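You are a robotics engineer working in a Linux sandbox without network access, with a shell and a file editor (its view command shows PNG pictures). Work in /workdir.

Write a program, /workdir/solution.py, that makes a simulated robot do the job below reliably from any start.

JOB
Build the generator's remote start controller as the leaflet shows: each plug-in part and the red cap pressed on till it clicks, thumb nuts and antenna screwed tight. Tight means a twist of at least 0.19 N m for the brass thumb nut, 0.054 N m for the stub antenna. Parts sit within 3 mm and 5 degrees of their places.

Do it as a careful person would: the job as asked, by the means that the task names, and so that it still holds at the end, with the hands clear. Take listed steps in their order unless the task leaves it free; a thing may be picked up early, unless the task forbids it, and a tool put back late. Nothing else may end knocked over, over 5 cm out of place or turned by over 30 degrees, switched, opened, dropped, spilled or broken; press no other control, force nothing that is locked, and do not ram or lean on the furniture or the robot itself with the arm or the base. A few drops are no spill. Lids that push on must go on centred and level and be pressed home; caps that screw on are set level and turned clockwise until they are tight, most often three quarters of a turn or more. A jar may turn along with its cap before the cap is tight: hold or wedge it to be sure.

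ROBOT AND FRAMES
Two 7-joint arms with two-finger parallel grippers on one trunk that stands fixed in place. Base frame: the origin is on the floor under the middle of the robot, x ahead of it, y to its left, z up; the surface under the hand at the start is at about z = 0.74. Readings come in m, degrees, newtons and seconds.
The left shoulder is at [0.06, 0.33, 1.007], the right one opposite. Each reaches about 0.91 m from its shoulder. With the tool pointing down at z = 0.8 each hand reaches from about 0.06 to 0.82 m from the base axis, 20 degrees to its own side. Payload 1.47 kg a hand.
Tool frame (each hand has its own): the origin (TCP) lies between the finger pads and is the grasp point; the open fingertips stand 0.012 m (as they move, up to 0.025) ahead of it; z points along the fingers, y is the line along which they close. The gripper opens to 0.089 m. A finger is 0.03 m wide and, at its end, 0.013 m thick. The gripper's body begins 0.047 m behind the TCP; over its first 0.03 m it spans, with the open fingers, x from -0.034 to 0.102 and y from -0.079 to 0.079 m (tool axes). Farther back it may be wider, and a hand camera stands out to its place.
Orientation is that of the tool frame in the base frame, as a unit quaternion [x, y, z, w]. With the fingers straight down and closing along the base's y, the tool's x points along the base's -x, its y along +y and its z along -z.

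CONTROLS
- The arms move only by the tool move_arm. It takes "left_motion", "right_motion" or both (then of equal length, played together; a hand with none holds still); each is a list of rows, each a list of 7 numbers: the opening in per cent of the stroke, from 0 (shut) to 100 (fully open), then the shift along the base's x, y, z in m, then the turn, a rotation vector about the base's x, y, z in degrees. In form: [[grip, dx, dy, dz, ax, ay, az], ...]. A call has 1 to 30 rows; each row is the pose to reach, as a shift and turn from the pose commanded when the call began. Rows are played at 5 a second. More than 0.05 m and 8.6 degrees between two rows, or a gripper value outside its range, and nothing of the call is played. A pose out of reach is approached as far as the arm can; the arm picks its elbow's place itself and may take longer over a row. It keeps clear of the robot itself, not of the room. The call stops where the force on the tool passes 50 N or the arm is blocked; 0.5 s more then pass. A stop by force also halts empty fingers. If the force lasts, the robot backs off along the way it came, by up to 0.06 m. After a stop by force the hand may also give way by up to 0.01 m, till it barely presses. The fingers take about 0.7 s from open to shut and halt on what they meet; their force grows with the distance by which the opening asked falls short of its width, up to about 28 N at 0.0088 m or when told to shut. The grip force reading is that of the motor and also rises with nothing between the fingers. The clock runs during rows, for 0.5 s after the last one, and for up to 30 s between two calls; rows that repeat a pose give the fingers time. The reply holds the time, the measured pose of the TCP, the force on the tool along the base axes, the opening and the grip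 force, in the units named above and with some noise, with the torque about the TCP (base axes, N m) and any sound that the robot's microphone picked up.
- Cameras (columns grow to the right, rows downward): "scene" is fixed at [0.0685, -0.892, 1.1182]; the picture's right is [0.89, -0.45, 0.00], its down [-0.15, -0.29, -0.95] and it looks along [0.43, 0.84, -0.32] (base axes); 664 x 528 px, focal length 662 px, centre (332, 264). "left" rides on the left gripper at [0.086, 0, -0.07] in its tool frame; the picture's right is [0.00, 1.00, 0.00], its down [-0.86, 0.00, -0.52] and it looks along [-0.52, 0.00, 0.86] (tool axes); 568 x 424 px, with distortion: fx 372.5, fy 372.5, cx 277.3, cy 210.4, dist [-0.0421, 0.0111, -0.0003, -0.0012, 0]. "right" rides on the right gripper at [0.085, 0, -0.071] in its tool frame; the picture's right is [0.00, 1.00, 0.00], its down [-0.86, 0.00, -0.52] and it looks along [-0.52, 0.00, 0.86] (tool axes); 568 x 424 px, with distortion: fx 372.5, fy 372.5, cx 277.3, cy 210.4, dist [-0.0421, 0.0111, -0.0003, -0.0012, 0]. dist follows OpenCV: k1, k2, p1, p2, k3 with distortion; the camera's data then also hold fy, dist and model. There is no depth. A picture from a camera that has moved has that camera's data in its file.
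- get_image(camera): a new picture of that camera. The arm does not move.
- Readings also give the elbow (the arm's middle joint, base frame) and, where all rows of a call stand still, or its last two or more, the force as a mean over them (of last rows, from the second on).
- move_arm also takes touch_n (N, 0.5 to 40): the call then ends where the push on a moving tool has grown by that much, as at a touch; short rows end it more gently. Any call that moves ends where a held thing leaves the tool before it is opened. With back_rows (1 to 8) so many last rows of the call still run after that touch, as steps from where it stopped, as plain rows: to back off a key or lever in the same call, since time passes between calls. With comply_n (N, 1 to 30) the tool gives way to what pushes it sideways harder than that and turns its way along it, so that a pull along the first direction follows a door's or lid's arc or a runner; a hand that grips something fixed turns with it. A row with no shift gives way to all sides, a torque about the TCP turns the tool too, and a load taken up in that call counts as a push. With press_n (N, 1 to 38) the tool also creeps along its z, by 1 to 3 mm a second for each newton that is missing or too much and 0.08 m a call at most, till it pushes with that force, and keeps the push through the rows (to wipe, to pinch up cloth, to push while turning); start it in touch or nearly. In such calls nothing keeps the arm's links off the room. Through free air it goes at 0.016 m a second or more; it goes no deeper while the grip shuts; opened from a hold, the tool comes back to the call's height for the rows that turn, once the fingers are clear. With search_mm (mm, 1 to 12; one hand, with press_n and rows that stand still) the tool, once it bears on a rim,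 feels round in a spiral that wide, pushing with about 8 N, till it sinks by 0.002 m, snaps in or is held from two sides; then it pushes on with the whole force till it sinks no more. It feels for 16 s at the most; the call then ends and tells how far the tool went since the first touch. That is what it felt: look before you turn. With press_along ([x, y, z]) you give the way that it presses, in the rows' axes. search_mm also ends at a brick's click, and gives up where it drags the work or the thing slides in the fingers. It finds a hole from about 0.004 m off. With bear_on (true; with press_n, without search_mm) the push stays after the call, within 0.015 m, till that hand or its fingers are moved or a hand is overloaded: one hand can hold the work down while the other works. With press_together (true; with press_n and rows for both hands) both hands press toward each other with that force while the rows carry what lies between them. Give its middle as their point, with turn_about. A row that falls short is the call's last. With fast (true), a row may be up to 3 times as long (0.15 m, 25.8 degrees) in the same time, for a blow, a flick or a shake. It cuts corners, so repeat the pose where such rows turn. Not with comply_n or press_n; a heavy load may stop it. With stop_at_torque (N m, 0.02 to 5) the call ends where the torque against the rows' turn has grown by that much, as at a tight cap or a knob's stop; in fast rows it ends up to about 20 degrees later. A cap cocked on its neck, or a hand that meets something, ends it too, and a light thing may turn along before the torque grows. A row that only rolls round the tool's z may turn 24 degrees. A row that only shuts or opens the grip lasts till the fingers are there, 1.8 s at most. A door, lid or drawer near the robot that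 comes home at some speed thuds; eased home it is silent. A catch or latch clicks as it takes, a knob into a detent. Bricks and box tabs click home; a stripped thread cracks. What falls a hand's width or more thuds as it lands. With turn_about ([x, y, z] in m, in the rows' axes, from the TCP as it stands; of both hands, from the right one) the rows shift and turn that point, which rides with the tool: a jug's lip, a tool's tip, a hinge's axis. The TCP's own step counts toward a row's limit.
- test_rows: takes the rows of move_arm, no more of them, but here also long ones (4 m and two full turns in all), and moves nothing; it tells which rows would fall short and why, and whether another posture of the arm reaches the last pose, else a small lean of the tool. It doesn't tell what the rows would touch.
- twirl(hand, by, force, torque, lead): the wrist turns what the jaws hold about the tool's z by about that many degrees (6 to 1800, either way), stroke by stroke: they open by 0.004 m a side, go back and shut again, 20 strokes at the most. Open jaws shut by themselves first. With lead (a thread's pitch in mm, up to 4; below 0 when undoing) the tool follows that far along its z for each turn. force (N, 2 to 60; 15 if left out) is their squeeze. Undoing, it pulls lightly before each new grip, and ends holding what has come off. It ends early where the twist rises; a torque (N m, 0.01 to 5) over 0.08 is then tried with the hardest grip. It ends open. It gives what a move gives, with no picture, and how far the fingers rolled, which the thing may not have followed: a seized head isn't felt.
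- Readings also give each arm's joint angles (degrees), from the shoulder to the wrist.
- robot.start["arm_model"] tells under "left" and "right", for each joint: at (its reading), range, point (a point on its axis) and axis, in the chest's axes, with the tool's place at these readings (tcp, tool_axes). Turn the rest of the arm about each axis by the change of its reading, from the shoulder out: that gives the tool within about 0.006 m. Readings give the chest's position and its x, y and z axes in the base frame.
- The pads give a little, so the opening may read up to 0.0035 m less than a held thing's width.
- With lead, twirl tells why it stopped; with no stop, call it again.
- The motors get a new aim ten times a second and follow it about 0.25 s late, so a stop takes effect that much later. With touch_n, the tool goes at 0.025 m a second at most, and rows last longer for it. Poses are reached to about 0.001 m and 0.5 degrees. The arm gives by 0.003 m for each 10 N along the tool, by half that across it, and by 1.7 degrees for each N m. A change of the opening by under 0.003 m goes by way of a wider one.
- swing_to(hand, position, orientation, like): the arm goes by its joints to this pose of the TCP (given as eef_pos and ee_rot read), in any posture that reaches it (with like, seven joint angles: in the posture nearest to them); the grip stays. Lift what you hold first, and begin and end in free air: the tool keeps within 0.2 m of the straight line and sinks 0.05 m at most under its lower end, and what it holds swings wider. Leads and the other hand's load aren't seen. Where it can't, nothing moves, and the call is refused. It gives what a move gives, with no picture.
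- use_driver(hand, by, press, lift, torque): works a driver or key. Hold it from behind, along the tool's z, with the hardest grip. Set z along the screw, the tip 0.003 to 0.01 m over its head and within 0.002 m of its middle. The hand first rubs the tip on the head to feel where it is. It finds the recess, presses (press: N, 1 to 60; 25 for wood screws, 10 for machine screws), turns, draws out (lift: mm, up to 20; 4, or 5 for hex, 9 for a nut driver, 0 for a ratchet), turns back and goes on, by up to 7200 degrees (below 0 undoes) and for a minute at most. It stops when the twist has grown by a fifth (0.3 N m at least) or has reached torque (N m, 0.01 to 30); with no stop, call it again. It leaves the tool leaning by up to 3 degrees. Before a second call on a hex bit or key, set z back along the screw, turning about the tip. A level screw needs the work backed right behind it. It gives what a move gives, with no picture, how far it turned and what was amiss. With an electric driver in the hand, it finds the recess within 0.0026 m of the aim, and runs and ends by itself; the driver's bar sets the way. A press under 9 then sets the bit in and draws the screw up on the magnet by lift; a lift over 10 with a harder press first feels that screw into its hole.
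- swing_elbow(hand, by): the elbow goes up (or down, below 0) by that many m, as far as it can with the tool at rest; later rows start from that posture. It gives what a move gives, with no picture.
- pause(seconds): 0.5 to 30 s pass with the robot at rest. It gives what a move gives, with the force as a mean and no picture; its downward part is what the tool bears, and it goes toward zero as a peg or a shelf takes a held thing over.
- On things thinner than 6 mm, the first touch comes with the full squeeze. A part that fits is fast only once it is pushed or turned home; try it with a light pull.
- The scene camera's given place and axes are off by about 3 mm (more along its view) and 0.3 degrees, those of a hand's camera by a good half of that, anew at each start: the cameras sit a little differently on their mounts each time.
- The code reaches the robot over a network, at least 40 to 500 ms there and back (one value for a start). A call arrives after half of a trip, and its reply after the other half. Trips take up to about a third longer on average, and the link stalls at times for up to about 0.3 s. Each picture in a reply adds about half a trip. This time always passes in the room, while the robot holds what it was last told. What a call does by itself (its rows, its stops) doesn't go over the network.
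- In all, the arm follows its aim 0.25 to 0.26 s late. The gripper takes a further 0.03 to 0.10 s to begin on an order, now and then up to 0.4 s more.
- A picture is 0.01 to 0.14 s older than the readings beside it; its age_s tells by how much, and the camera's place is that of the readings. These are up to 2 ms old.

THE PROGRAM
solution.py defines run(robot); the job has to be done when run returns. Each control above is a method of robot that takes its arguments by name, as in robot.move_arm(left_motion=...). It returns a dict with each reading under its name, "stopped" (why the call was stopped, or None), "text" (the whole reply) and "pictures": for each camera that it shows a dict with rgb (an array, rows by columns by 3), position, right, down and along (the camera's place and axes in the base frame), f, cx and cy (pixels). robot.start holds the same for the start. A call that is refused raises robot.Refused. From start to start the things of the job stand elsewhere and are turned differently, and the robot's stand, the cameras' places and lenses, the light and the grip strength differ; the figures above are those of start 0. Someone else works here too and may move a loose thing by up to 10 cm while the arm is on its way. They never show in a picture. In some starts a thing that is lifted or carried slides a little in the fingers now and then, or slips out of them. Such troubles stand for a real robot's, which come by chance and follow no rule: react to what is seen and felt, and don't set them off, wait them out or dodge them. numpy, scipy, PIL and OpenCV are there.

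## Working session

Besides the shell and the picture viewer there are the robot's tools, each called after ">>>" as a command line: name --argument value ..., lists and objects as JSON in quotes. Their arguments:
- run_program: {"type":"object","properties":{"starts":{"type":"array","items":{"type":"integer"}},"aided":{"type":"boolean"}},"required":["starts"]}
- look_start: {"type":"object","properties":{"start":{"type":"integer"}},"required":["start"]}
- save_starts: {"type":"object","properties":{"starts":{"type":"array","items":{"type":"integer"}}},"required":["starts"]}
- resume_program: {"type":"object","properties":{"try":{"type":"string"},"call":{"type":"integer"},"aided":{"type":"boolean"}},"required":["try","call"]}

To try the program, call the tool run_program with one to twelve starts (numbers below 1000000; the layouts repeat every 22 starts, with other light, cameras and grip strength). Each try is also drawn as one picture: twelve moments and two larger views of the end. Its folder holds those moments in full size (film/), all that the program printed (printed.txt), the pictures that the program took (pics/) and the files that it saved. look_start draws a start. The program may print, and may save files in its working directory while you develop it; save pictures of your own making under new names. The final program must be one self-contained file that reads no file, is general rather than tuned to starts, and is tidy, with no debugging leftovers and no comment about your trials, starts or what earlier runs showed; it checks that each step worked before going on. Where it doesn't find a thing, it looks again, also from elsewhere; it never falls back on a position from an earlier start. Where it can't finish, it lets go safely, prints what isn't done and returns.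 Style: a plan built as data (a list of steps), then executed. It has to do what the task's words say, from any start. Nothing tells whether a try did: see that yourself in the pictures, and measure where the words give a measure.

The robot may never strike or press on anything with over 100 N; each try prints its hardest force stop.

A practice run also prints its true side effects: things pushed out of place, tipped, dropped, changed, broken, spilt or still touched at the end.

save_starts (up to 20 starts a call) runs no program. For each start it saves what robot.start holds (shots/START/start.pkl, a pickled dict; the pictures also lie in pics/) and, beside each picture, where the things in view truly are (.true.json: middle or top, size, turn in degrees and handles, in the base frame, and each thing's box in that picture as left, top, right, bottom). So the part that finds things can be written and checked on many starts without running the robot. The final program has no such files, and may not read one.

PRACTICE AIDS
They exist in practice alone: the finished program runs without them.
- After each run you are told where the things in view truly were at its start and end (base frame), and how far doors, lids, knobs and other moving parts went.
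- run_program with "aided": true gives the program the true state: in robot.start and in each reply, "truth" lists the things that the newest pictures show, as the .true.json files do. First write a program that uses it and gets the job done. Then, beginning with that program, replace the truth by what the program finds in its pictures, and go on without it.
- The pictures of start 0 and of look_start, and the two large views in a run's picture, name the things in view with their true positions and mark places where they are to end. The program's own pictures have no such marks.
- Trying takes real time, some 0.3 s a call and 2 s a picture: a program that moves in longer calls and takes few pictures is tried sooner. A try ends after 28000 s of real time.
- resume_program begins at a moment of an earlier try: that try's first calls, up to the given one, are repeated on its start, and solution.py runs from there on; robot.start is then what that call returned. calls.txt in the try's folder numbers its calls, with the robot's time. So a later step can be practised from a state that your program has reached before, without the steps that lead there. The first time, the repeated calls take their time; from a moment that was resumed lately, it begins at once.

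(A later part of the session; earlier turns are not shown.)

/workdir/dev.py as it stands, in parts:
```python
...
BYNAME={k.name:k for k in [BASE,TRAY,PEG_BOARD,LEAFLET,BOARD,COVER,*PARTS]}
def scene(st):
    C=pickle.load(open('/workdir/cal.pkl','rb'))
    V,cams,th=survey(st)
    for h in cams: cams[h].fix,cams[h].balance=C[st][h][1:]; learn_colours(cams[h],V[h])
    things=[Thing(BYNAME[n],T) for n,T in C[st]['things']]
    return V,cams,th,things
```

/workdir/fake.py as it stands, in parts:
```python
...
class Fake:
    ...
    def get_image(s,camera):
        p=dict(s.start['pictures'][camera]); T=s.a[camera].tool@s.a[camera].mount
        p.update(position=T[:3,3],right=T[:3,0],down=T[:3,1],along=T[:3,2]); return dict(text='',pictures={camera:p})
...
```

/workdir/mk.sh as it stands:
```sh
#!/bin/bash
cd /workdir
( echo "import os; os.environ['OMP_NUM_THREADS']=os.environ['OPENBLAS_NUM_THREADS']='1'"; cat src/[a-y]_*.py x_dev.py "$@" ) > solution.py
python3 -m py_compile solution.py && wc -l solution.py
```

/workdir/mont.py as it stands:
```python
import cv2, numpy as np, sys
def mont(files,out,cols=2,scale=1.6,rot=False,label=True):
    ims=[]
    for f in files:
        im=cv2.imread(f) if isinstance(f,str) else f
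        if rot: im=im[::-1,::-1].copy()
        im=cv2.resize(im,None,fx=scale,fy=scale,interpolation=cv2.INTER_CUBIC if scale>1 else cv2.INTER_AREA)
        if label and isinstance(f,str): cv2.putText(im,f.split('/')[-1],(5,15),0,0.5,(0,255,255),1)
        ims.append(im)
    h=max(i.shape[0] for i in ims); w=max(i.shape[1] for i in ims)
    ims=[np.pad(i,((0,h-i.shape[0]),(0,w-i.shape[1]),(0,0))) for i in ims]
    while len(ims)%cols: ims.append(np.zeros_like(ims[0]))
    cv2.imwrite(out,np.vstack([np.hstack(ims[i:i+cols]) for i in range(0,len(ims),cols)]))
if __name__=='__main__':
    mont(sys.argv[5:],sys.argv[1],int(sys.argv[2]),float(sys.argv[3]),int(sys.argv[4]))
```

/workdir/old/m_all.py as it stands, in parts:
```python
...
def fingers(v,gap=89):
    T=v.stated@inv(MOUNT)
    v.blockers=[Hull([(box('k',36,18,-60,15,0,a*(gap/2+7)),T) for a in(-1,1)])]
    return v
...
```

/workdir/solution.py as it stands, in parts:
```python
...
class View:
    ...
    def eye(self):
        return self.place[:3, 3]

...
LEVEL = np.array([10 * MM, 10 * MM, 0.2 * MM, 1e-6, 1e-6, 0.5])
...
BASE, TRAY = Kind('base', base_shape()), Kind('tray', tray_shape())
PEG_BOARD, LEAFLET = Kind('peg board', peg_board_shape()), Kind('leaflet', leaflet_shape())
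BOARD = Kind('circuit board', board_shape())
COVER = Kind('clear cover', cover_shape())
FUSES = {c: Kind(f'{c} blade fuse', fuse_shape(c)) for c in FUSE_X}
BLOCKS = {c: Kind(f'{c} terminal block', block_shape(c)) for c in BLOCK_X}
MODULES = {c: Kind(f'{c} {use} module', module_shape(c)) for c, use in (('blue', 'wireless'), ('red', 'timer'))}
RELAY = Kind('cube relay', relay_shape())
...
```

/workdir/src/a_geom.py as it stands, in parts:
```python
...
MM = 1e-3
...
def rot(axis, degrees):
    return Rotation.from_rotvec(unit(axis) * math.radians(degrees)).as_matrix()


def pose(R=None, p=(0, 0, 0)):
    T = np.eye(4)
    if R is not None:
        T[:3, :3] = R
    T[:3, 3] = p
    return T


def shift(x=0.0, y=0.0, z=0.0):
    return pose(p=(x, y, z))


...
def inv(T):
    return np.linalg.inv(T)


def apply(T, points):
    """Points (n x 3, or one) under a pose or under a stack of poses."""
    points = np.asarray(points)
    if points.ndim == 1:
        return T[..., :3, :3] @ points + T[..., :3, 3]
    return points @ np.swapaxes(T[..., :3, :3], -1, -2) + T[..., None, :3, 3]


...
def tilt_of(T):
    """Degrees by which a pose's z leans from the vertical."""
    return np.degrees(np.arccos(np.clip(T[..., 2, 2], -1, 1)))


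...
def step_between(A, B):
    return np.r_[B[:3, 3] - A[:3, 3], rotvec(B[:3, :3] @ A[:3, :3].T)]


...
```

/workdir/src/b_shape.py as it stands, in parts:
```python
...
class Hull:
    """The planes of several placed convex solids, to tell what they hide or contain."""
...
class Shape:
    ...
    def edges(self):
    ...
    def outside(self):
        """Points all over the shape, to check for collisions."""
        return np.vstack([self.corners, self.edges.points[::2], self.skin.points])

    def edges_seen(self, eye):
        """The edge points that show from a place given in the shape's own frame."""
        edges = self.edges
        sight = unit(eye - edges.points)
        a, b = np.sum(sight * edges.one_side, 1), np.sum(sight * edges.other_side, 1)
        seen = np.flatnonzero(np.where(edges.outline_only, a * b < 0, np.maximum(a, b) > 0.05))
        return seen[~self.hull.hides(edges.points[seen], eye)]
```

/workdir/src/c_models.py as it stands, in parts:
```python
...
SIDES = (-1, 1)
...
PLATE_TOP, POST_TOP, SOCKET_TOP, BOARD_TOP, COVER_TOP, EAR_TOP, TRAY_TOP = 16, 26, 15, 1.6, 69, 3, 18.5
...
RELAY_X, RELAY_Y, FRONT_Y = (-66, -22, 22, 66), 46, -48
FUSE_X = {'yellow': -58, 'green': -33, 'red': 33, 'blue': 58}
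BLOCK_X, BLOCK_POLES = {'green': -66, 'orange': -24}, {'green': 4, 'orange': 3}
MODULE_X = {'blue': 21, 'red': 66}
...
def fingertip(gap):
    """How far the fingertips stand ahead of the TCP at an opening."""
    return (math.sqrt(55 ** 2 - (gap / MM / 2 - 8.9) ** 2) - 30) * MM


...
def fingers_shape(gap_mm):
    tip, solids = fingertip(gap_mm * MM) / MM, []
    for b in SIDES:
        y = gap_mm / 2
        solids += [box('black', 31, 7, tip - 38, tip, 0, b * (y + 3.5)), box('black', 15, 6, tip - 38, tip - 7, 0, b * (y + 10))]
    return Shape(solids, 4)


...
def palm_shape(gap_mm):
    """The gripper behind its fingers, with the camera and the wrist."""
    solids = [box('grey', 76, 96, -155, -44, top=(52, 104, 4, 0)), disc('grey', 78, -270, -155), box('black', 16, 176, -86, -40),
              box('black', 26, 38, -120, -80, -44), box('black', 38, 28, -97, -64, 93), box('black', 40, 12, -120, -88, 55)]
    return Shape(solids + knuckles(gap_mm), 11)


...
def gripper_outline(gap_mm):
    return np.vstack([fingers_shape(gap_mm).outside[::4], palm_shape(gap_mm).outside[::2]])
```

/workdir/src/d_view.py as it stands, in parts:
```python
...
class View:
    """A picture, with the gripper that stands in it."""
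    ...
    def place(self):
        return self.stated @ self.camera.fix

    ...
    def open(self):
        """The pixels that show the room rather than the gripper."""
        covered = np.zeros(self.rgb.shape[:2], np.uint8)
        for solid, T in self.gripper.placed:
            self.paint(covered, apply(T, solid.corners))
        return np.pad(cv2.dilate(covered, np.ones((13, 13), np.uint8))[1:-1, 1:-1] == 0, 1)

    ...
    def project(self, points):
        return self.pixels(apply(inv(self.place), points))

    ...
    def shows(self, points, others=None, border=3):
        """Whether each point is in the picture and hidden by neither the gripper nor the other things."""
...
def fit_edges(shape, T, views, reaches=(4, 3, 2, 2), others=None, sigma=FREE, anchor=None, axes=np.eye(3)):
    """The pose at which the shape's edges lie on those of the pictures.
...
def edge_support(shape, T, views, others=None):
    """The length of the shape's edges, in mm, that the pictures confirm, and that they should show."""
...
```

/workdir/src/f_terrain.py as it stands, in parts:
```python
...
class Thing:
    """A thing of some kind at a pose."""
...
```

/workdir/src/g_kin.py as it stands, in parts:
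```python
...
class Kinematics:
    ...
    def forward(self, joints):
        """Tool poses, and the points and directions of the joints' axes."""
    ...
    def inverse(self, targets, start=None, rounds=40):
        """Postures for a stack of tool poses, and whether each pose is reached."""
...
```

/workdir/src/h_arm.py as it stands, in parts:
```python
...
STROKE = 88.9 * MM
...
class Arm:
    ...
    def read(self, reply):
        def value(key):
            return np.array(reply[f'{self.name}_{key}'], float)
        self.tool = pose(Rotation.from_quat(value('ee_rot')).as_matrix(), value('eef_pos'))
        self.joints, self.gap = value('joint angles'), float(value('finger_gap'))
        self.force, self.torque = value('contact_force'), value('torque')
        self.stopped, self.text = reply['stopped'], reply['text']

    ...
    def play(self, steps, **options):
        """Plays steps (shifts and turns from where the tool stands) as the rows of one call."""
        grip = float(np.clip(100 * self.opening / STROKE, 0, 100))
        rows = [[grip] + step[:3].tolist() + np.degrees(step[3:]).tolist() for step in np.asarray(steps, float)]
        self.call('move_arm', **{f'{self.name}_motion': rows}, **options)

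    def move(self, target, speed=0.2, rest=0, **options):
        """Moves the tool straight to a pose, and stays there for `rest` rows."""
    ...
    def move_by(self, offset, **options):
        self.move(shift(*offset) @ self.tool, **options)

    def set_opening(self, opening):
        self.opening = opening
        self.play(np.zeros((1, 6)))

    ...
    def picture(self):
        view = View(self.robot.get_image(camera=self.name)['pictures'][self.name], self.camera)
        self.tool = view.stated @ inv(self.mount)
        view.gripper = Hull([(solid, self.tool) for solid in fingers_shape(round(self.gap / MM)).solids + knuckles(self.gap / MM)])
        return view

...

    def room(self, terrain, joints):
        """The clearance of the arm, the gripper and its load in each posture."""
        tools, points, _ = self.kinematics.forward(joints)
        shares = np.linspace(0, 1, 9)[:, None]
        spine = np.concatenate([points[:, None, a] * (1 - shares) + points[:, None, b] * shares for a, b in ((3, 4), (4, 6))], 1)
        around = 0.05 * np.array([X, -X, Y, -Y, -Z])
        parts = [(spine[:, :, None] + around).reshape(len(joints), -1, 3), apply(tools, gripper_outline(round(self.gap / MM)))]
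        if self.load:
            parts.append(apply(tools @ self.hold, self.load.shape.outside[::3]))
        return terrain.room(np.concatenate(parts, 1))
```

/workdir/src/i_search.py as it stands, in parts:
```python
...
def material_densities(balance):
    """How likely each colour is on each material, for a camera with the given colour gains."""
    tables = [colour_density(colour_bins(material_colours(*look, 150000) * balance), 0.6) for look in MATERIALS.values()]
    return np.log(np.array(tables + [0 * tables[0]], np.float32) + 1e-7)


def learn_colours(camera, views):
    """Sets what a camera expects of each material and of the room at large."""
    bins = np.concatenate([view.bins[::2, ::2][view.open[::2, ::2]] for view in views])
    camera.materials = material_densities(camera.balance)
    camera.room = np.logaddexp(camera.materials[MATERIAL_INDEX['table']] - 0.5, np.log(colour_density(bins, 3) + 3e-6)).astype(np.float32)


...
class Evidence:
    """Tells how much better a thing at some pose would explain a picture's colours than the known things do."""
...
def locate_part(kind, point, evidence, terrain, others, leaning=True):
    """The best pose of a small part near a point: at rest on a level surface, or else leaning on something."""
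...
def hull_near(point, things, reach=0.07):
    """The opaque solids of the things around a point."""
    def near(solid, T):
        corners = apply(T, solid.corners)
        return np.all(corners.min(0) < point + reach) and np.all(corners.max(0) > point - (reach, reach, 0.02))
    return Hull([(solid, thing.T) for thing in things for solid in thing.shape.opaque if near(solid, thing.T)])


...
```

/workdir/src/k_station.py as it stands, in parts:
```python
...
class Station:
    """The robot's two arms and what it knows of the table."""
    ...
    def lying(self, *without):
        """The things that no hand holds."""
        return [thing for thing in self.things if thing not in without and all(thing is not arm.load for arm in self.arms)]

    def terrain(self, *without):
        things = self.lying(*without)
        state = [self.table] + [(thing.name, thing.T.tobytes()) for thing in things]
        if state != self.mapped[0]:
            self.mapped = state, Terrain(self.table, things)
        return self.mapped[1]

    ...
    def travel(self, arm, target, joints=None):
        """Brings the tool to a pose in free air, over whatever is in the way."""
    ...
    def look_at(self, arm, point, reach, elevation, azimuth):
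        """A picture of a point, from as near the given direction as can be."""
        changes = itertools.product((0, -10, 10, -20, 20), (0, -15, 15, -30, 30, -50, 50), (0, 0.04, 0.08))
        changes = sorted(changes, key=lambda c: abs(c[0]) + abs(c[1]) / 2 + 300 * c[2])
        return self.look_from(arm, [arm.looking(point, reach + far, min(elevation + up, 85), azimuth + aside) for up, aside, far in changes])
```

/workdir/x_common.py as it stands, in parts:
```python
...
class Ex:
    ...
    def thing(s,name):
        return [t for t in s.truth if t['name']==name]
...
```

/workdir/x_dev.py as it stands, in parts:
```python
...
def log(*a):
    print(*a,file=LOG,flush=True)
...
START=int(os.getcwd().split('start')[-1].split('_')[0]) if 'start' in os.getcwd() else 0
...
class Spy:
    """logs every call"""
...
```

```bash
cd /workdir && cat > src/j_grips.py <<'E'

# ---------------------------------------------------------------- ways to hold things

PAD_HALF, PAD_LENGTH, PALM = 15 * MM, 36 * MM, 40 * MM


@functools.cache
def grips_of(kind):
    """The ways to hold a kind of thing: the tool's poses in its frame, the widths held, and how firm each is."""
    corners = np.vstack([kind.shape.solids[k].corners for k in kind.handle])
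    low, high = corners.min(0), corners.max(0)
    shares = np.array(list(itertools.product(np.linspace(-0.5, 0.5, 7), repeat=3)))
    asides, bites = np.array(list(itertools.product([0] if kind.large else range(-18, 19, 3), (4, 5.5, 7, 9, 12, 15, 19, 24, 44)))).T * MM
    leans = [0] if kind.large else range(-180, 180, 5 if kind in FUSES.values() else 15)
    rows = []
    for way, (axis, side, lean) in enumerate(itertools.product([Y] if kind.round or kind is COVER else [X, Y], SIDES, leans)):
        R = rot(axis, lean) @ np.array([np.cross(side * axis, -Z), side * axis, -Z]).T
        face = ((low + high) / 2 + shares * (high - low) * (Z if kind.round else 1 - axis)) @ R
        width = (high - low) @ axis
        tips = np.c_[face[:, 0].mean() + asides, face[:, 1].mean() + 0 * asides, face[:, 2].min() + bites]
        x, _, z = np.moveaxis(face - tips[:, None], 2, 0)
        inside = np.minimum(PAD_HALF - np.abs(x), np.minimum(-z, z + PAD_LENGTH))
        firmness = np.minimum(inside.max(1) / (8 * MM), 1) + np.minimum(np.mean(inside > 0, 1), 0.7) - np.abs(asides) / (60 * MM)
        tcps = tips - fingertip(width) * Z
        usable = (inside.max(1) > 1.9 * MM) & (z.max(1) > -16 * MM) & (tcps[:, 2] - PALM < (kind.shape.corners @ R)[:, 2].min())
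        rows += [(pose(R, R @ tcps[k]), round(width / MM), firmness[k], way, lean, asides[k]) for k in np.flatnonzero(usable)]
    return SimpleNamespace(**dict(zip(('poses', 'widths', 'firmness', 'ways', 'leans', 'asides'), map(np.array, zip(*rows)))))


@functools.cache
def finger_sweep(width_mm, slack_mm):
    """Points on the fingers as they close from `slack_mm` beside a thing onto it, the foremost first."""
    shapes = fingers_shape(width_mm), fingers_shape(width_mm + 2 * slack_mm)
    return np.vstack([s.solids[k].corners[4:] for s in shapes for k in (0, 2)] + [s.edges.points[::3] for s in shapes])


def rate_grips(arm, terrain, grips, wanted, places, slack_mm, tilt_cost):
    """How good each wanted grip is on a thing at each of some poses (grips x poses; minus infinity: not possible)."""
    g, p = np.nonzero(wanted[:, None] & (grips.poses[:, :3, 2] @ places[:, 2, :3].T < -0.45))
    tools = places[p] @ grips.poses[g]
    merit = -tilt_cost * (1 - tilt_of(tools) / 180) * 2
    room = np.full(len(g), 5 * MM)
    for stage in range(3):
        for width in np.unique(grips.widths[g]):
            chosen = grips.widths[g] == width
            points = (finger_sweep(width, slack_mm)[:16], finger_sweep(width, slack_mm), palm_shape(width).outside[::3])[stage]
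            room[chosen] = np.minimum(room[chosen], terrain.room(apply(tools[chosen], points), steep=3) / (2 if stage == 2 else 1))
        kept = np.argsort(-(merit + grips.firmness[g] + np.sqrt(np.abs(room) / (5 * MM)) - 100 * (room < 0.9 * MM)))
        kept = kept[:min(2000, np.sum(room >= 0.9 * MM))]
        g, p, tools, merit, room = (values[kept] for values in (g, p, tools, merit, room))
    table = np.full((len(wanted), len(places)), -np.inf)
    if len(g):
        _, first, way = np.unique(grips.ways[g] * len(places) + p, return_index=True, return_inverse=True)
        table[g, p] = merit + np.sqrt(room / (5 * MM)) + arm.ease(terrain, tools[first])[way]
    return table


def choose_grip(arm, terrain, thing, goals, wanted=True, slack_mm=2, tilt_cost=1.5):
    """The best grip for taking a thing from where it lies to one of the goals, or None."""
    grips, starts = grips_of(thing.kind), thing.T @ thing.kind.symmetries
    wanted = wanted & (grips.poses[:, :3, 2] @ goals[:, 2, :3].T < -0.45).any(1)
    taking = rate_grips(arm, terrain, grips, wanted, starts, 1.5, 0.5)
    leaving = rate_grips(arm, terrain, grips, np.isfinite(taking).any(1), goals, slack_mm, tilt_cost)
    merits = grips.firmness + taking.max(1) + leaving.max(1)
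    k = merits.argmax()
    if not np.isfinite(merits[k]):
        return None
    start, width = starts[taking[k].argmax()], grips.widths[k]
    rooms = {slack: terrain.room(apply(start @ grips.poses[k], finger_sweep(width, slack)), steep=20) for slack in (6, 4.5, 3, 1.5)}
    slack = max(rooms, key=lambda slack: min(slack * MM, rooms[slack]))
    return SimpleNamespace(arm=arm, pose=grips.poses[k], start=start, goal=goals[leaving[k].argmax()], width=width * MM,
                           slack=slack * MM, lean=abs(grips.leans[k]), merit=merits[k], firmness=grips.firmness[k])
E
python3 - <<'E'
s=open('/workdir/src/h_arm.py').read()
s+='''
    def ease(self, terrain, tools):
        """How well the arm reaches each pose and the space above it (0 at best; minus infinity: not at all)."""
        joints, reached = self.kinematics.inverse(tools)
        above, lifted = self.kinematics.inverse(shift(z=0.06) @ tools, joints, rounds=10)
        low, high = self.kinematics.limits.T
        margin = np.min([np.minimum(q - low, high - q)[:, 1:].min(1) for q in (joints, above)], 0)
        clear = terrain.room(self.spine(joints)) > 8 * MM
        return np.where(reached & lifted & clear, np.minimum(margin - 25, 0) / 25, -np.inf)
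'''
a=s.index('    def room(self'); b=s.index('    def ease')
s=s[:a]+'''    def spine(self, joints):
        """Points around the forearm and the wrist in each posture."""
        _, points, _ = self.kinematics.forward(joints)
        shares = np.linspace(0, 1, 9)[:, None]
        spine = np.concatenate([points[:, None, a] * (1 - shares) + points[:, None, b] * shares for a, b in ((3, 4), (4, 6))], 1)
        return (spine[:, :, None] + 0.05 * np.array([X, -X, Y, -Y, -Z])).reshape(len(joints), -1, 3)

    def room(self, terrain, joints):
        """The clearance of the arm, the gripper and its load in each posture."""
        tools = self.kinematics.forward(joints)[0]
        parts = [self.spine(joints), apply(tools, gripper_outline(round(self.gap / MM)))]
        if self.load:
            parts.append(apply(tools @ self.hold, self.load.shape.outside[::3]))
        return terrain.room(np.concatenate(parts, 1))

'''+s[b:]
open('/workdir/src/h_arm.py','w').write(s)
E
cat > t4.py <<'E'
exec(open('dev.py').read())
from multiprocessing import Pool
class R: pass
def seat(kind,k=0):
    if kind is RELAY: return shift(RELAY_X[k]*MM,RELAY_Y*MM,SOCKET_TOP*MM)
    for D,Xs,y in ((FUSES,FUSE_X,0),(BLOCKS,BLOCK_X,FRONT_Y),(MODULES,MODULE_X,FRONT_Y)):
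        for c,kk in D.items():
            if kk is kind: return shift(Xs[c]*MM,y*MM,SOCKET_TOP*MM)
def short(n): return ''.join(w[0] for w in n.split())
def one(st):
    r=R(); r.start=pickle.load(open(f'shots/{st}/start.pkl','rb')); S=Station(r); S.table=0.7408
    S.things=[Thing(BYNAME[n],T) for n,T in pickle.load(open('cal.pkl','rb'))[st]['things']+pickle.load(open('parts.pkl','rb'))[st]]
    base,board=S.things[:2]; board.T=base.T@shift(z=POST_TOP*MM)
    o=[]; t0=time.time(); nr=0
    for kind in PARTS[:9]:
        for t in [t for t in S.things if t.kind is kind]:
            goals=board.T@seat(kind,nr)@kind.symmetries; nr+=kind is RELAY
            up=0
            g=choose_grip(S.right,S.terrain(t),t,goals)
            if not g: up=1; g=choose_grip(S.right,S.terrain(t),t,shift(z=5*MM)@goals)
            o.append(short(t.name)+(f' {g.lean}{"^"*up}/{g.firmness:.1f}/{g.merit:.1f}' if g else ' NONE'))
            t.T=goals[0]
    print(st,' | '.join(o),round(time.time()-t0),flush=True)
with Pool(2) as p: out=p.map(one,[int(a) for a in sys.argv[1:]] or range(22),1)
E
time python3 t4.py 0 1 3 7
```

```text
0 ybf 60/0.6/0.5 | gbf NONE | rbf NONE | bbf NONE | gtb 0/1.7/3.7 | otb NONE | bwm 0/1.6/3.6 | rtm 0/1.6/3.6 | cr 0/1.7/3.7 | cr NONE | cr 0/1.7/3.7 | cr 0/1.7/3.7 22
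1 ybf 40/0.5/1.6 | gbf 30/0.3/1.5 | rbf 30/0.6/1.8 | bbf 45/0.3/1.0 | gtb 0/1.5/3.4 | otb 30/1.2/2.4 | bwm 0/1.6/3.6 | rtm 0/1.6/3.3 | cr 0/1.7/3.7 | cr 0/1.7/3.7 | cr 0/1.7/3.7 | cr 0/1.7/3.7 23
3 ybf NONE | gbf 50^/0.7/0.7 | rbf 40/0.5/1.3 | bbf 30/0.6/1.8 | gtb 0/1.1/3.1 | otb NONE | bwm 0/1.5/3.5 | rtm NONE | cr 0/1.7/3.7 | cr NONE | cr 0/1.7/3.7 | cr 0/1.7/3.7 9
7 ybf NONE | gbf 60^/0.2/0.1 | rbf 60/0.6/1.3 | bbf 45/0.5/1.6 | gtb 0/1.7/3.7 | otb NONE | bwm 0/1.5/3.5 | rtm 0/1.6/3.3 | cr 0/1.7/3.7 | cr 0/1.7/3.7 | cr 0/1.7/3.6 | cr NONE 9
real	0m33.753s
user	0m59.431s
sys	0m2.872s
```

```bash
cd /workdir && sed -e 's/^        kept = kept\[:min(2000, np.sum(room >= 0.9 \* MM))\]/        kept = kept[:np.sum(room >= 0.9 * MM)]; print(len(g),len(kept),end=";")/' src/j_grips.py > /tmp/j.py && python3 - <<'E'
s=open('/workdir/t4.py').read()
s=s.replace("class R: pass","exec(open('/tmp/j.py').read())\nclass R: pass").replace("            t.T=goals[0]","            t.T=goals[0]; print(o[-1])").replace("Pool(2)","Pool(1)")
open('/workdir/t5.py','w').write(s)
E
time python3 t5.py 0 3
```

```text
3008 412;412 412;412 318;192 130;130 84;84 52;ybf 60/0.6/0.5
3008 428;428 428;428 302;604 232;232 0;0 0;3008 428;428 428;428 302;604 296;296 0;0 0;gbf NONE
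3008 352;352 332;332 244;0 0;0 0;0 0;3008 352;352 332;332 244;0 0;0 0;0 0;rbf NONE
3008 336;336 2;2 0;0 0;0 0;0 0;3008 336;336 2;2 0;0 0;0 0;0 0;bbf NONE
3656 2816;2816 2816;2816 2316;1424 1160;1160 1100;1100 1073;gtb 0/1.7/3.7
624 344;344 344;344 279;0 0;0 0;0 0;624 344;344 344;344 279;0 0;0 0;0 0;otb NONE
3064 1920;1920 1920;1920 1636;1482 961;961 509;509 509;bwm 0/1.6/3.6
3064 1852;1852 1642;1642 1370;1177 454;454 344;344 327;rtm 0/1.6/3.6
7904 7032;7032 7032;7032 4892;5976 5670;5670 5384;5384 5068;cr 0/1.7/3.7
1300 552;552 12;12 0;0 0;0 0;0 0;1300 552;552 12;12 0;0 0;0 0;0 0;cr NONE
7904 6948;6948 6752;6752 5916;5728 5326;5326 4818;4818 4540;cr 0/1.7/3.7
7904 7048;7048 7036;7036 6054;6240 5784;5784 5092;5092 4720;cr 0/1.7/3.7
0 ybf 60/0.6/0.5 | gbf NONE | rbf NONE | bbf NONE | gtb 0/1.7/3.7 | otb NONE | bwm 0/1.6/3.6 | rtm 0/1.6/3.6 | cr 0/1.7/3.7 | cr NONE | cr 0/1.7/3.7 | cr 0/1.7/3.7 24
3008 416;416 416;416 300;0 0;0 0;0 0;3008 416;416 416;416 300;0 0;0 0;0 0;ybf NONE
3008 372;372 146;146 56;112 54;54 26;26 0;3008 372;372 146;146 56;112 80;80 50;50 14;gbf 50^/0.7/0.7
3008 312;312 114;114 28;56 44;44 44;44 44;rbf 40/0.5/1.3
3008 460;460 460;460 326;652 396;396 258;258 210;bbf 30/0.6/1.8
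3656 830;830 618;618 428;392 380;380 380;380 380;gtb 0/1.1/3.1
624 342;342 342;342 70;0 0;0 0;0 0;624 342;342 342;342 70;0 0;0 0;0 0;otb NONE
3064 1940;1940 1940;1940 1569;1290 818;818 528;528 528;bwm 0/1.5/3.5
704 410;410 400;400 363;124 18;18 0;0 0;704 410;410 400;400 363;124 40;40 2;2 1;rtm NONE
7904 6864;6864 6732;6732 5822;5984 5646;5646 5362;5362 5032;cr 0/1.7/3.7
1280 452;452 12;12 0;0 0;0 0;0 0;1280 452;452 12;12 0;0 0;0 0;0 0;cr NONE
7904 6904;6904 6608;6608 5578;5664 5274;5274 4702;4702 4652;cr 0/1.7/3.7
7904 6944;6944 6760;6760 5912;6216 5772;5772 5082;5082 4712;cr 0/1.7/3.7
3 ybf NONE | gbf 50^/0.7/0.7 | rbf 40/0.5/1.3 | bbf 30/0.6/1.8 | gtb 0/1.1/3.1 | otb NONE | bwm 0/1.5/3.5 | rtm NONE | cr 0/1.7/3.7 | cr NONE | cr 0/1.7/3.7 | cr 0/1.7/3.7 16
real	0m41.661s
user	0m35.834s
sys	0m5.488s
```

```bash
cd /workdir && python3 - <<'E'
s=open('src/j_grips.py').read()
a=s.index("        kept = np.argsort(-(merit"); b=s.index("    table = np.full")
s=s[:a]+"        g, p, tools, merit, room = (values[room >= 0.9 * MM] for values in (g, p, tools, merit, room))\n"+s[b:]
s=s.replace("[0] if kind.large else range(-18, 19, 3), (4, 5.5, 7, 9, 12, 15, 19, 24, 44)","offsets, (4, 5.5, 7, 9, 12, 15, 19, 24, 44)")
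s=s.replace("    asides, bites =","    offsets = [0] if kind.large else range(-18, 19, 2) if kind in FUSES.values() else (-9, 0, 9) if kind.round else range(-15, 16, 5)\n    asides, bites =")
open('src/j_grips.py','w').write(s)
E
cat > src/l_hands.py <<'E'

# ---------------------------------------------------------------- taking things and putting them down

class Hands(Station):
    """Looks at things closely, picks them up and brings them to a place."""
    HOVER = 45 * MM

    def around(self, thing):
        """What may hide a thing."""
        hull = hull_near(thing.centre, self.lying(thing), thing.shape.radius + 0.04)
        held = [(solid, arm.tool @ arm.hold) for arm in self.arms if arm.load not in (None, thing) for solid in arm.load.shape.opaque]
        return Hull(hull.placed + held)

    def support(self, thing, views):
        found, total = edge_support(thing.shape, thing.T, views, self.around(thing))
        return found / (total + 10)

    def refit_level(self, thing, views, reaches=(6, 4, 3, 2, 2)):
        thing.T = fit_edges(thing.shape, thing.T, views, reaches, self.around(thing), LEVEL * (1, 1, 5 if len(views) > 1 else 0.01, 1, 1, 1))

    def inspect(self, arm, thing):
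        """Measures a thing from close by, from two sides; returns the pictures."""
        reach = 0.18 + 0.7 * thing.shape.radius
        views = [view for azimuth in (0, -80 * arm.side) if (view := self.look_at(arm, thing.centre, reach, 55, azimuth))]
        if thing.kind.large:
            self.refit_level(thing, views)
        else:
            evidence = [Evidence(view, self.lying(thing)) for view in views]
            fit = locate_part(thing.kind, thing.centre, evidence, self.terrain(thing), self.around(thing))
            thing.T, thing.fit = fit.T, fit
        return views

    def pick(self, thing, grip):
        """Closes the fingers on a thing and lifts it."""
        arm, tool = grip.arm, grip.start @ grip.pose
        self.travel(arm, shift(z=self.HOVER) @ tool)
        arm.set_opening(grip.width + 2 * grip.slack)
        arm.picture()
        arm.move(shift(z=15 * MM) @ tool, speed=0.1)
        arm.move(tool, speed=0.03, touch_n=5, rest=1)
        arm.set_opening(0)
        hold = inv(grip.pose)
        hold[:3, 3] += (inv(arm.tool) @ tool)[:3, 3] * (1, 0, 1)
        arm.load, arm.hold = thing, hold
        arm.move_by(self.HOVER * Z, speed=0.08)

    def measure_hold(self, arm, view):
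        """Updates where the load sits between the fingers."""
        sigma = np.array([1 * MM, 0.5 * MM, 1 * MM, 0.02, 0.1, 0.02])
        T = fit_edges(arm.load.shape, arm.tool @ arm.hold, [view], (6, 4, 3, 2, 2), None, sigma, axes=arm.tool[:3, :3])
        arm.hold, arm.load.T = inv(arm.tool) @ T, T

    def release(self, arm, slack):
        arm.load.T, arm.load = arm.tool @ arm.hold, None
        arm.set_opening(arm.gap + 2 * slack)
        arm.move_by(self.HOVER * Z, speed=0.08)
E
cat >> x_dev.py <<'E'
BYNAME={k.name:k for k in [BASE,TRAY,PEG_BOARD,LEAFLET,BOARD,COVER,*PARTS]}
def mm(T): return (step_between(np.eye(4),T)*np.r_[[1000]*3,[57.3]*3]).round(2).tolist()
def save(S,spy,tag):
    st=dict(n=spy.n,table=S.table,things=[(t.name,t.T,t.fitted) for t in S.things],start=spy.first,
            arms=[(a.camera.fix,a.camera.balance,a.camera.room,a.mount,a.opening,S.things.index(a.load) if a.load else None,a.hold) for a in S.arms])
    pickle.dump(st,open(f'/workdir/states/{START}_{tag}.pkl','wb')); log('SAVED',tag,'call',spy.n); print('saved',tag,spy.n)
def restore(robot,tag,cls):
    st=pickle.load(open(f'/workdir/states/{START}_{tag}.pkl','rb'))
    spy=Spy(robot); now=spy.start; spy.start=spy.first=st['start']; S=cls(spy); spy.n=st['n']
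    S.table=st['table']; S.things=[]
    for n,T,f in st['things']: S.things.append(Thing(BYNAME[n],T)); S.things[-1].fitted=f
    r=robot.pause(seconds=0.5); spy.n+=1; spy.last=r
    for a,(fix,bal,room,mount,op,load,hold) in zip(S.arms,st['arms']):
        a.camera.fix,a.camera.balance,a.camera.room,a.mount,a.opening,a.hold=fix,bal,room,mount,op,hold
        a.camera.materials=material_densities(bal); a.load=None if load is None else S.things[load]; a.read(r)
    return spy,S
def known_world(robot,cls):
    spy=Spy(robot); spy.first=robot.start; S=cls(spy); C=pickle.load(open('/workdir/cal.pkl','rb'))[START]
    S.table=0.7408
    S.things=[Thing(BYNAME[n],T) for n,T in C['things']+pickle.load(open('/workdir/parts.pkl','rb'))[START]]
    for a in S.arms:
        a.camera.fix,a.camera.balance=C[a.name][1:]
        learn_colours(a.camera,[View(robot.start['pictures'][a.name],a.camera)])
    return spy,S
def seat(kind,k=0):
    if kind is RELAY: return shift(RELAY_X[k]*MM,RELAY_Y*MM,SOCKET_TOP*MM)
    for D,Xs,y in ((FUSES,FUSE_X,0),(BLOCKS,BLOCK_X,FRONT_Y),(MODULES,MODULE_X,FRONT_Y)):
        for c,kk in D.items():
            if kk is kind: return shift(Xs[c]*MM,y*MM,SOCKET_TOP*MM)
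def shot(view,things,tag,scale=2):
    im=cv2.resize(view.rgb[...,::-1],None,fx=scale,fy=scale,interpolation=cv2.INTER_CUBIC)
    for k,t in enumerate(things):
        s,T=t.shape,t.T
        seen=s.edges_seen(apply(inv(T),view.eye)); P=s.edges.points[seen]; d=s.edges.spans[seen]*0.25
        ok=view.shows(apply(T,P))
        a=(view.project(apply(T,P-d))+0.5)*scale-0.5; b=(view.project(apply(T,P+d))+0.5)*scale-0.5
        for p,q in zip(a[ok],b[ok]): cv2.line(im,tuple((p*16).astype(int)),tuple((q*16).astype(int)),(255,255,0) if k==0 else (255,0,255),1,cv2.LINE_AA,4)
    cv2.imwrite(f'o_{tag}.jpg',im[::-1,::-1])
E
mkdir -p states; cat > x_t1.py <<'E'
def run(robot):
    spy,S=known_world(robot,Hands)
    base,board=S.things[:2]; arm=S.left
    # touch the table with shut fingers
    for a in (S.right,S.left):
        S.inspect(a,base); log('base',a.name,mm(base.T))
        a.set_opening(0)
        T=pose(rot(Y,180),apply(base.T,(-0.02*a.side,0.02,0.016+0.025+0.012)))
        S.travel(a,shift(z=0.04)@T); a.move(T); a.move_by(-0.02*Z,touch_n=2,speed=0.008)
        log('TOUCH',a.name,'tip-plate',(a.tool[2,3]-fingertip(0)-base.T[2,3]-0.016)*1e3,a.force)
        a.move_by(0.06*Z); a.set_opening(STROKE)
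    views=S.inspect(arm,board); shot(views[0],[board],'board')
    g=choose_grip(arm,S.terrain(board),board,(base.T@shift(z=POST_TOP*MM))[None]); log(vars(g))
    S.pick(board,g)
    h0=arm.hold; v=arm.picture(); S.measure_hold(arm,v); log('hold change',mm(inv(h0)@arm.hold)); shot(v,[board],'held')
    S.travel(arm,base.T@shift(z=POST_TOP*MM+0.045)@inv(arm.hold))
    arm.move(base.T@shift(z=POST_TOP*MM+0.022)@inv(arm.hold),rest=2)
    h0=arm.hold; v=arm.picture(); S.measure_hold(arm,v); log('hold change',mm(inv(h0)@arm.hold))
    b0=base.T; S.refit_level(base,[v]); log('base change',mm(inv(b0)@base.T)); shot(v,[board,base],'hover')
    arm.move(base.T@shift(z=POST_TOP*MM+0.019)@inv(arm.hold),rest=2)
    arm.move(base.T@shift(z=POST_TOP*MM-0.004)@inv(arm.hold),speed=0.015,touch_n=4)
    log('rel',mm(inv(base.T)@arm.tool@arm.hold))
    S.release(arm,5*MM)
    v=S.inspect(arm,board); log('rel after',mm(inv(base.T)@board.T)); shot(v[0],[board,base],'placed')
    arm.play(np.zeros((1,6)))
    save(S,spy,'board')
E
./mk.sh x_t1.py && python3 fake.py 3 2>&1 | tail
```

```text
1516 solution.py
saved board 54
```

>>> run_program --starts '[3,7,13,15]' --aided true

```text
start 3: the program ran to its end; ended at 119 s after 54 calls; force stops 0; side effects: none; picture: runs/011_start3/film.png
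truly, at the start (base frame, m): circuit board middle [0.511, 0.363, 0.755], turned -88.0 degrees; clear cover middle [0.777, 0.017, 0.785], turned -92.0 degrees; cube relay middle [0.457, -0.127, 0.772], turned -153.0 degrees; cube relay middle [0.419, -0.451, 0.76], turned 60.0 degrees; cube relay middle [0.55, -0.467, 0.76], turned 74.0 degrees; cube relay middle [0.666, -0.076, 0.751], turned 53.0 degrees; yellow blade fuse middle [0.701, -0.242, 0.744], turned 6.0 degrees; green blade fuse middle [0.651, -0.027, 0.753], turned -180.0 degrees; red blade fuse middle [0.428, -0.368, 0.744], turned -121.0 degrees; blue blade fuse middle [0.798, -0.32, 0.744], turned 150.0 degrees; green terminal block middle [0.595, -0.198, 0.753], turned 113.0 degrees; orange terminal block middle [0.699, -0.152, 0.751], turned -45.0 degrees; blue wireless module middle [0.683, -0.487, 0.75], turned -104.0 degrees; red timer module middle [0.7, -0.377, 0.752], turned 66.0 degrees; stub antenna middle [0.731, 0.386, 0.8], turned -80.0 degrees; red mushroom cap middle [0.58, 0.146, 0.764], turned 18.0 degrees
truly, at the end (base frame, m): circuit board middle [0.545, 0.001, 0.783], turned -90.0 degrees; clear cover middle [0.777, 0.017, 0.785], turned -92.0 degrees; cube relay middle [0.457, -0.127, 0.772], turned -153.0 degrees; cube relay middle [0.419, -0.451, 0.76], turned 60.0 degrees; cube relay middle [0.55, -0.467, 0.76], turned 74.0 degrees; cube relay middle [0.666, -0.076, 0.751], turned 53.0 degrees; yellow blade fuse middle [0.701, -0.242, 0.744], turned 6.0 degrees; green blade fuse middle [0.651, -0.027, 0.753], turned -180.0 degrees; red blade fuse middle [0.428, -0.368, 0.744], turned -121.0 degrees; blue blade fuse middle [0.798, -0.32, 0.744], turned 150.0 degrees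; green terminal block middle [0.595, -0.198, 0.753], turned 113.0 degrees; orange terminal block middle [0.699, -0.152, 0.751], turned -45.0 degrees; blue wireless module middle [0.683, -0.487, 0.75], turned -104.0 degrees; red timer module middle [0.7, -0.377, 0.752], turned 66.0 degrees; stub antenna middle [0.731, 0.386, 0.8], turned -80.0 degrees; red mushroom cap middle [0.58, 0.146, 0.764], turned 18.0 degrees
saved board 54

start 7: the program ran to its end; ended at 113 s after 54 calls; force stops 0; side effects: none; picture: runs/011_start7/film.png
truly, at the start (base frame, m): circuit board middle [0.511, 0.319, 0.755], turned -89.0 degrees; clear cover middle [0.765, 0.0, 0.785], turned -90.0 degrees; cube relay middle [0.643, -0.111, 0.772], turned -47.0 degrees; cube relay middle [0.571, -0.16, 0.772], turned 71.0 degrees; cube relay middle [0.635, -0.2, 0.751], turned 150.0 degrees; cube relay middle [0.669, -0.472, 0.76], turned 51.0 degrees; yellow blade fuse middle [0.429, -0.398, 0.744], turned -108.0 degrees; green blade fuse middle [0.414, -0.196, 0.744], turned 67.0 degrees; red blade fuse middle [0.586, -0.502, 0.744], turned -4.0 degrees; blue blade fuse middle [0.734, -0.264, 0.744], turned 98.0 degrees; green terminal block middle [0.719, -0.199, 0.753], turned 89.0 degrees; orange terminal block middle [0.497, -0.191, 0.747], turned -176.0 degrees; blue wireless module middle [0.73, -0.354, 0.75], turned 129.0 degrees; red timer module middle [0.533, -0.488, 0.75], turned -121.0 degrees; stub antenna middle [0.718, 0.35, 0.8], turned -95.0 degrees; red mushroom cap middle [0.763, 0.352, 0.755], turned -9.0 degrees
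truly, at the end (base frame, m): circuit board middle [0.545, -0.001, 0.783], turned -90.0 degrees; clear cover middle [0.765, 0.0, 0.785], turned -90.0 degrees; cube relay middle [0.643, -0.111, 0.772], turned -47.0 degrees; cube relay middle [0.571, -0.16, 0.772], turned 71.0 degrees; cube relay middle [0.635, -0.2, 0.751], turned 150.0 degrees; cube relay middle [0.669, -0.472, 0.76], turned 51.0 degrees; yellow blade fuse middle [0.429, -0.398, 0.744], turned -108.0 degrees; green blade fuse middle [0.414, -0.196, 0.744], turned 67.0 degrees; red blade fuse middle [0.586, -0.502, 0.744], turned -4.0 degrees; blue blade fuse middle [0.734, -0.264, 0.744], turned 98.0 degrees; green terminal block middle [0.719, -0.199, 0.753], turned 89.0 degrees; orange terminal block middle [0.497, -0.191, 0.747], turned -176.0 degrees; blue wireless module middle [0.73, -0.354, 0.75], turned 129.0 degrees; red timer module middle [0.533, -0.488, 0.75], turned -121.0 degrees; stub antenna middle [0.718, 0.35, 0.8], turned -95.0 degrees; red mushroom cap middle [0.763, 0.352, 0.755], turned -9.0 degrees
saved board 54

start 13: the program ran to its end; ended at 116 s after 54 calls; force stops 0; side effects: none; picture: runs/011_start13/film.png
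truly, at the start (base frame, m): circuit board middle [0.454, 0.235, 0.755], turned -80.0 degrees; clear cover middle [0.73, -0.098, 0.785], turned -87.0 degrees; cube relay middle [0.668, -0.464, 0.76], turned 29.0 degrees; cube relay middle [0.498, -0.581, 0.76], turned -32.0 degrees; cube relay middle [0.444, -0.238, 0.772], turned 15.0 degrees; cube relay middle [0.749, -0.314, 0.76], turned 121.0 degrees; yellow blade fuse middle [0.517, -0.287, 0.749], turned 89.0 degrees; green blade fuse middle [0.793, -0.35, 0.744], turned -88.0 degrees; red blade fuse middle [0.561, -0.576, 0.744], turned -2.0 degrees; blue blade fuse middle [0.377, -0.448, 0.744], turned 84.0 degrees; green terminal block middle [0.397, -0.565, 0.753], turned 155.0 degrees; orange terminal block middle [0.712, -0.401, 0.753], turned -38.0 degrees; blue wireless module middle [0.659, -0.566, 0.75], turned -170.0 degrees; red timer module middle [0.384, -0.29, 0.75], turned -110.0 degrees; stub antenna middle [0.69, 0.294, 0.8], turned -93.0 degrees; red mushroom cap middle [0.594, 0.059, 0.764], turned -90.0 degrees
truly, at the end (base frame, m): circuit board middle [0.495, -0.099, 0.783], turned -90.0 degrees; clear cover middle [0.73, -0.098, 0.785], turned -87.0 degrees; cube relay middle [0.668, -0.464, 0.76], turned 29.0 degrees; cube relay middle [0.498, -0.581, 0.76], turned -32.0 degrees; cube relay middle [0.444, -0.238, 0.772], turned 15.0 degrees; cube relay middle [0.749, -0.314, 0.76], turned 121.0 degrees; yellow blade fuse middle [0.517, -0.287, 0.749], turned 89.0 degrees; green blade fuse middle [0.793, -0.35, 0.744], turned -88.0 degrees; red blade fuse middle [0.561, -0.576, 0.744], turned -2.0 degrees; blue blade fuse middle [0.377, -0.448, 0.744], turned 84.0 degrees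; green terminal block middle [0.397, -0.565, 0.753], turned 155.0 degrees; orange terminal block middle [0.712, -0.401, 0.753], turned -38.0 degrees; blue wireless module middle [0.659, -0.566, 0.75], turned -170.0 degrees; red timer module middle [0.384, -0.29, 0.75], turned -110.0 degrees; red mushroom cap middle [0.594, 0.059, 0.764], turned -90.0 degrees; brass thumb nut middle [0.757, 0.102, 0.747], turned -32.0 degrees
saved board 54

start 15: the program ran to its end; ended at 123 s after 54 calls; force stops 0; side effects: none; picture: runs/011_start15/film.png
truly, at the start (base frame, m): circuit board middle [0.521, 0.291, 0.755], turned -79.0 degrees; clear cover middle [0.772, -0.085, 0.785], turned -91.0 degrees; cube relay middle [0.688, -0.465, 0.76], turned -138.0 degrees; cube relay middle [0.593, -0.513, 0.76], turned 156.0 degrees; cube relay middle [0.717, -0.29, 0.751], turned -61.0 degrees; cube relay middle [0.426, -0.338, 0.76], turned 101.0 degrees; yellow blade fuse middle [0.781, -0.387, 0.744], turned -97.0 degrees; green blade fuse middle [0.77, -0.301, 0.744], turned -111.0 degrees; red blade fuse middle [0.7, -0.404, 0.744], turned 48.0 degrees; blue blade fuse middle [0.421, -0.152, 0.744], turned 48.0 degrees; green terminal block middle [0.529, -0.244, 0.753], turned 49.0 degrees; orange terminal block middle [0.657, -0.547, 0.753], turned 5.0 degrees; blue wireless module middle [0.428, -0.226, 0.75], turned -60.0 degrees; red timer module middle [0.46, -0.507, 0.75], turned 68.0 degrees; stub antenna middle [0.786, 0.302, 0.8], turned -72.0 degrees; red mushroom cap middle [0.777, 0.386, 0.752], turned -28.0 degrees
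truly, at the end (base frame, m): circuit board middle [0.6, 0.297, 0.755], turned -90.0 degrees; clear cover middle [0.772, -0.085, 0.785], turned -91.0 degrees; cube relay middle [0.688, -0.465, 0.76], turned -138.0 degrees; cube relay middle [0.593, -0.513, 0.76], turned 156.0 degrees; cube relay middle [0.717, -0.29, 0.751], turned -61.0 degrees; cube relay middle [0.426, -0.338, 0.76], turned 101.0 degrees; yellow blade fuse middle [0.781, -0.387, 0.744], turned -97.0 degrees; green blade fuse middle [0.77, -0.301, 0.744], turned -111.0 degrees; red blade fuse middle [0.7, -0.404, 0.744], turned 48.0 degrees; blue blade fuse middle [0.421, -0.152, 0.744], turned 48.0 degrees; green terminal block middle [0.529, -0.244, 0.753], turned 49.0 degrees; orange terminal block middle [0.657, -0.547, 0.753], turned 5.0 degrees; blue wireless module middle [0.428, -0.226, 0.75], turned -60.0 degrees; red timer module middle [0.46, -0.507, 0.75], turned 68.0 degrees; stub antenna middle [0.786, 0.302, 0.8], turned -72.0 degrees; red mushroom cap middle [0.777, 0.386, 0.752], turned -28.0 degrees
saved board 54
```

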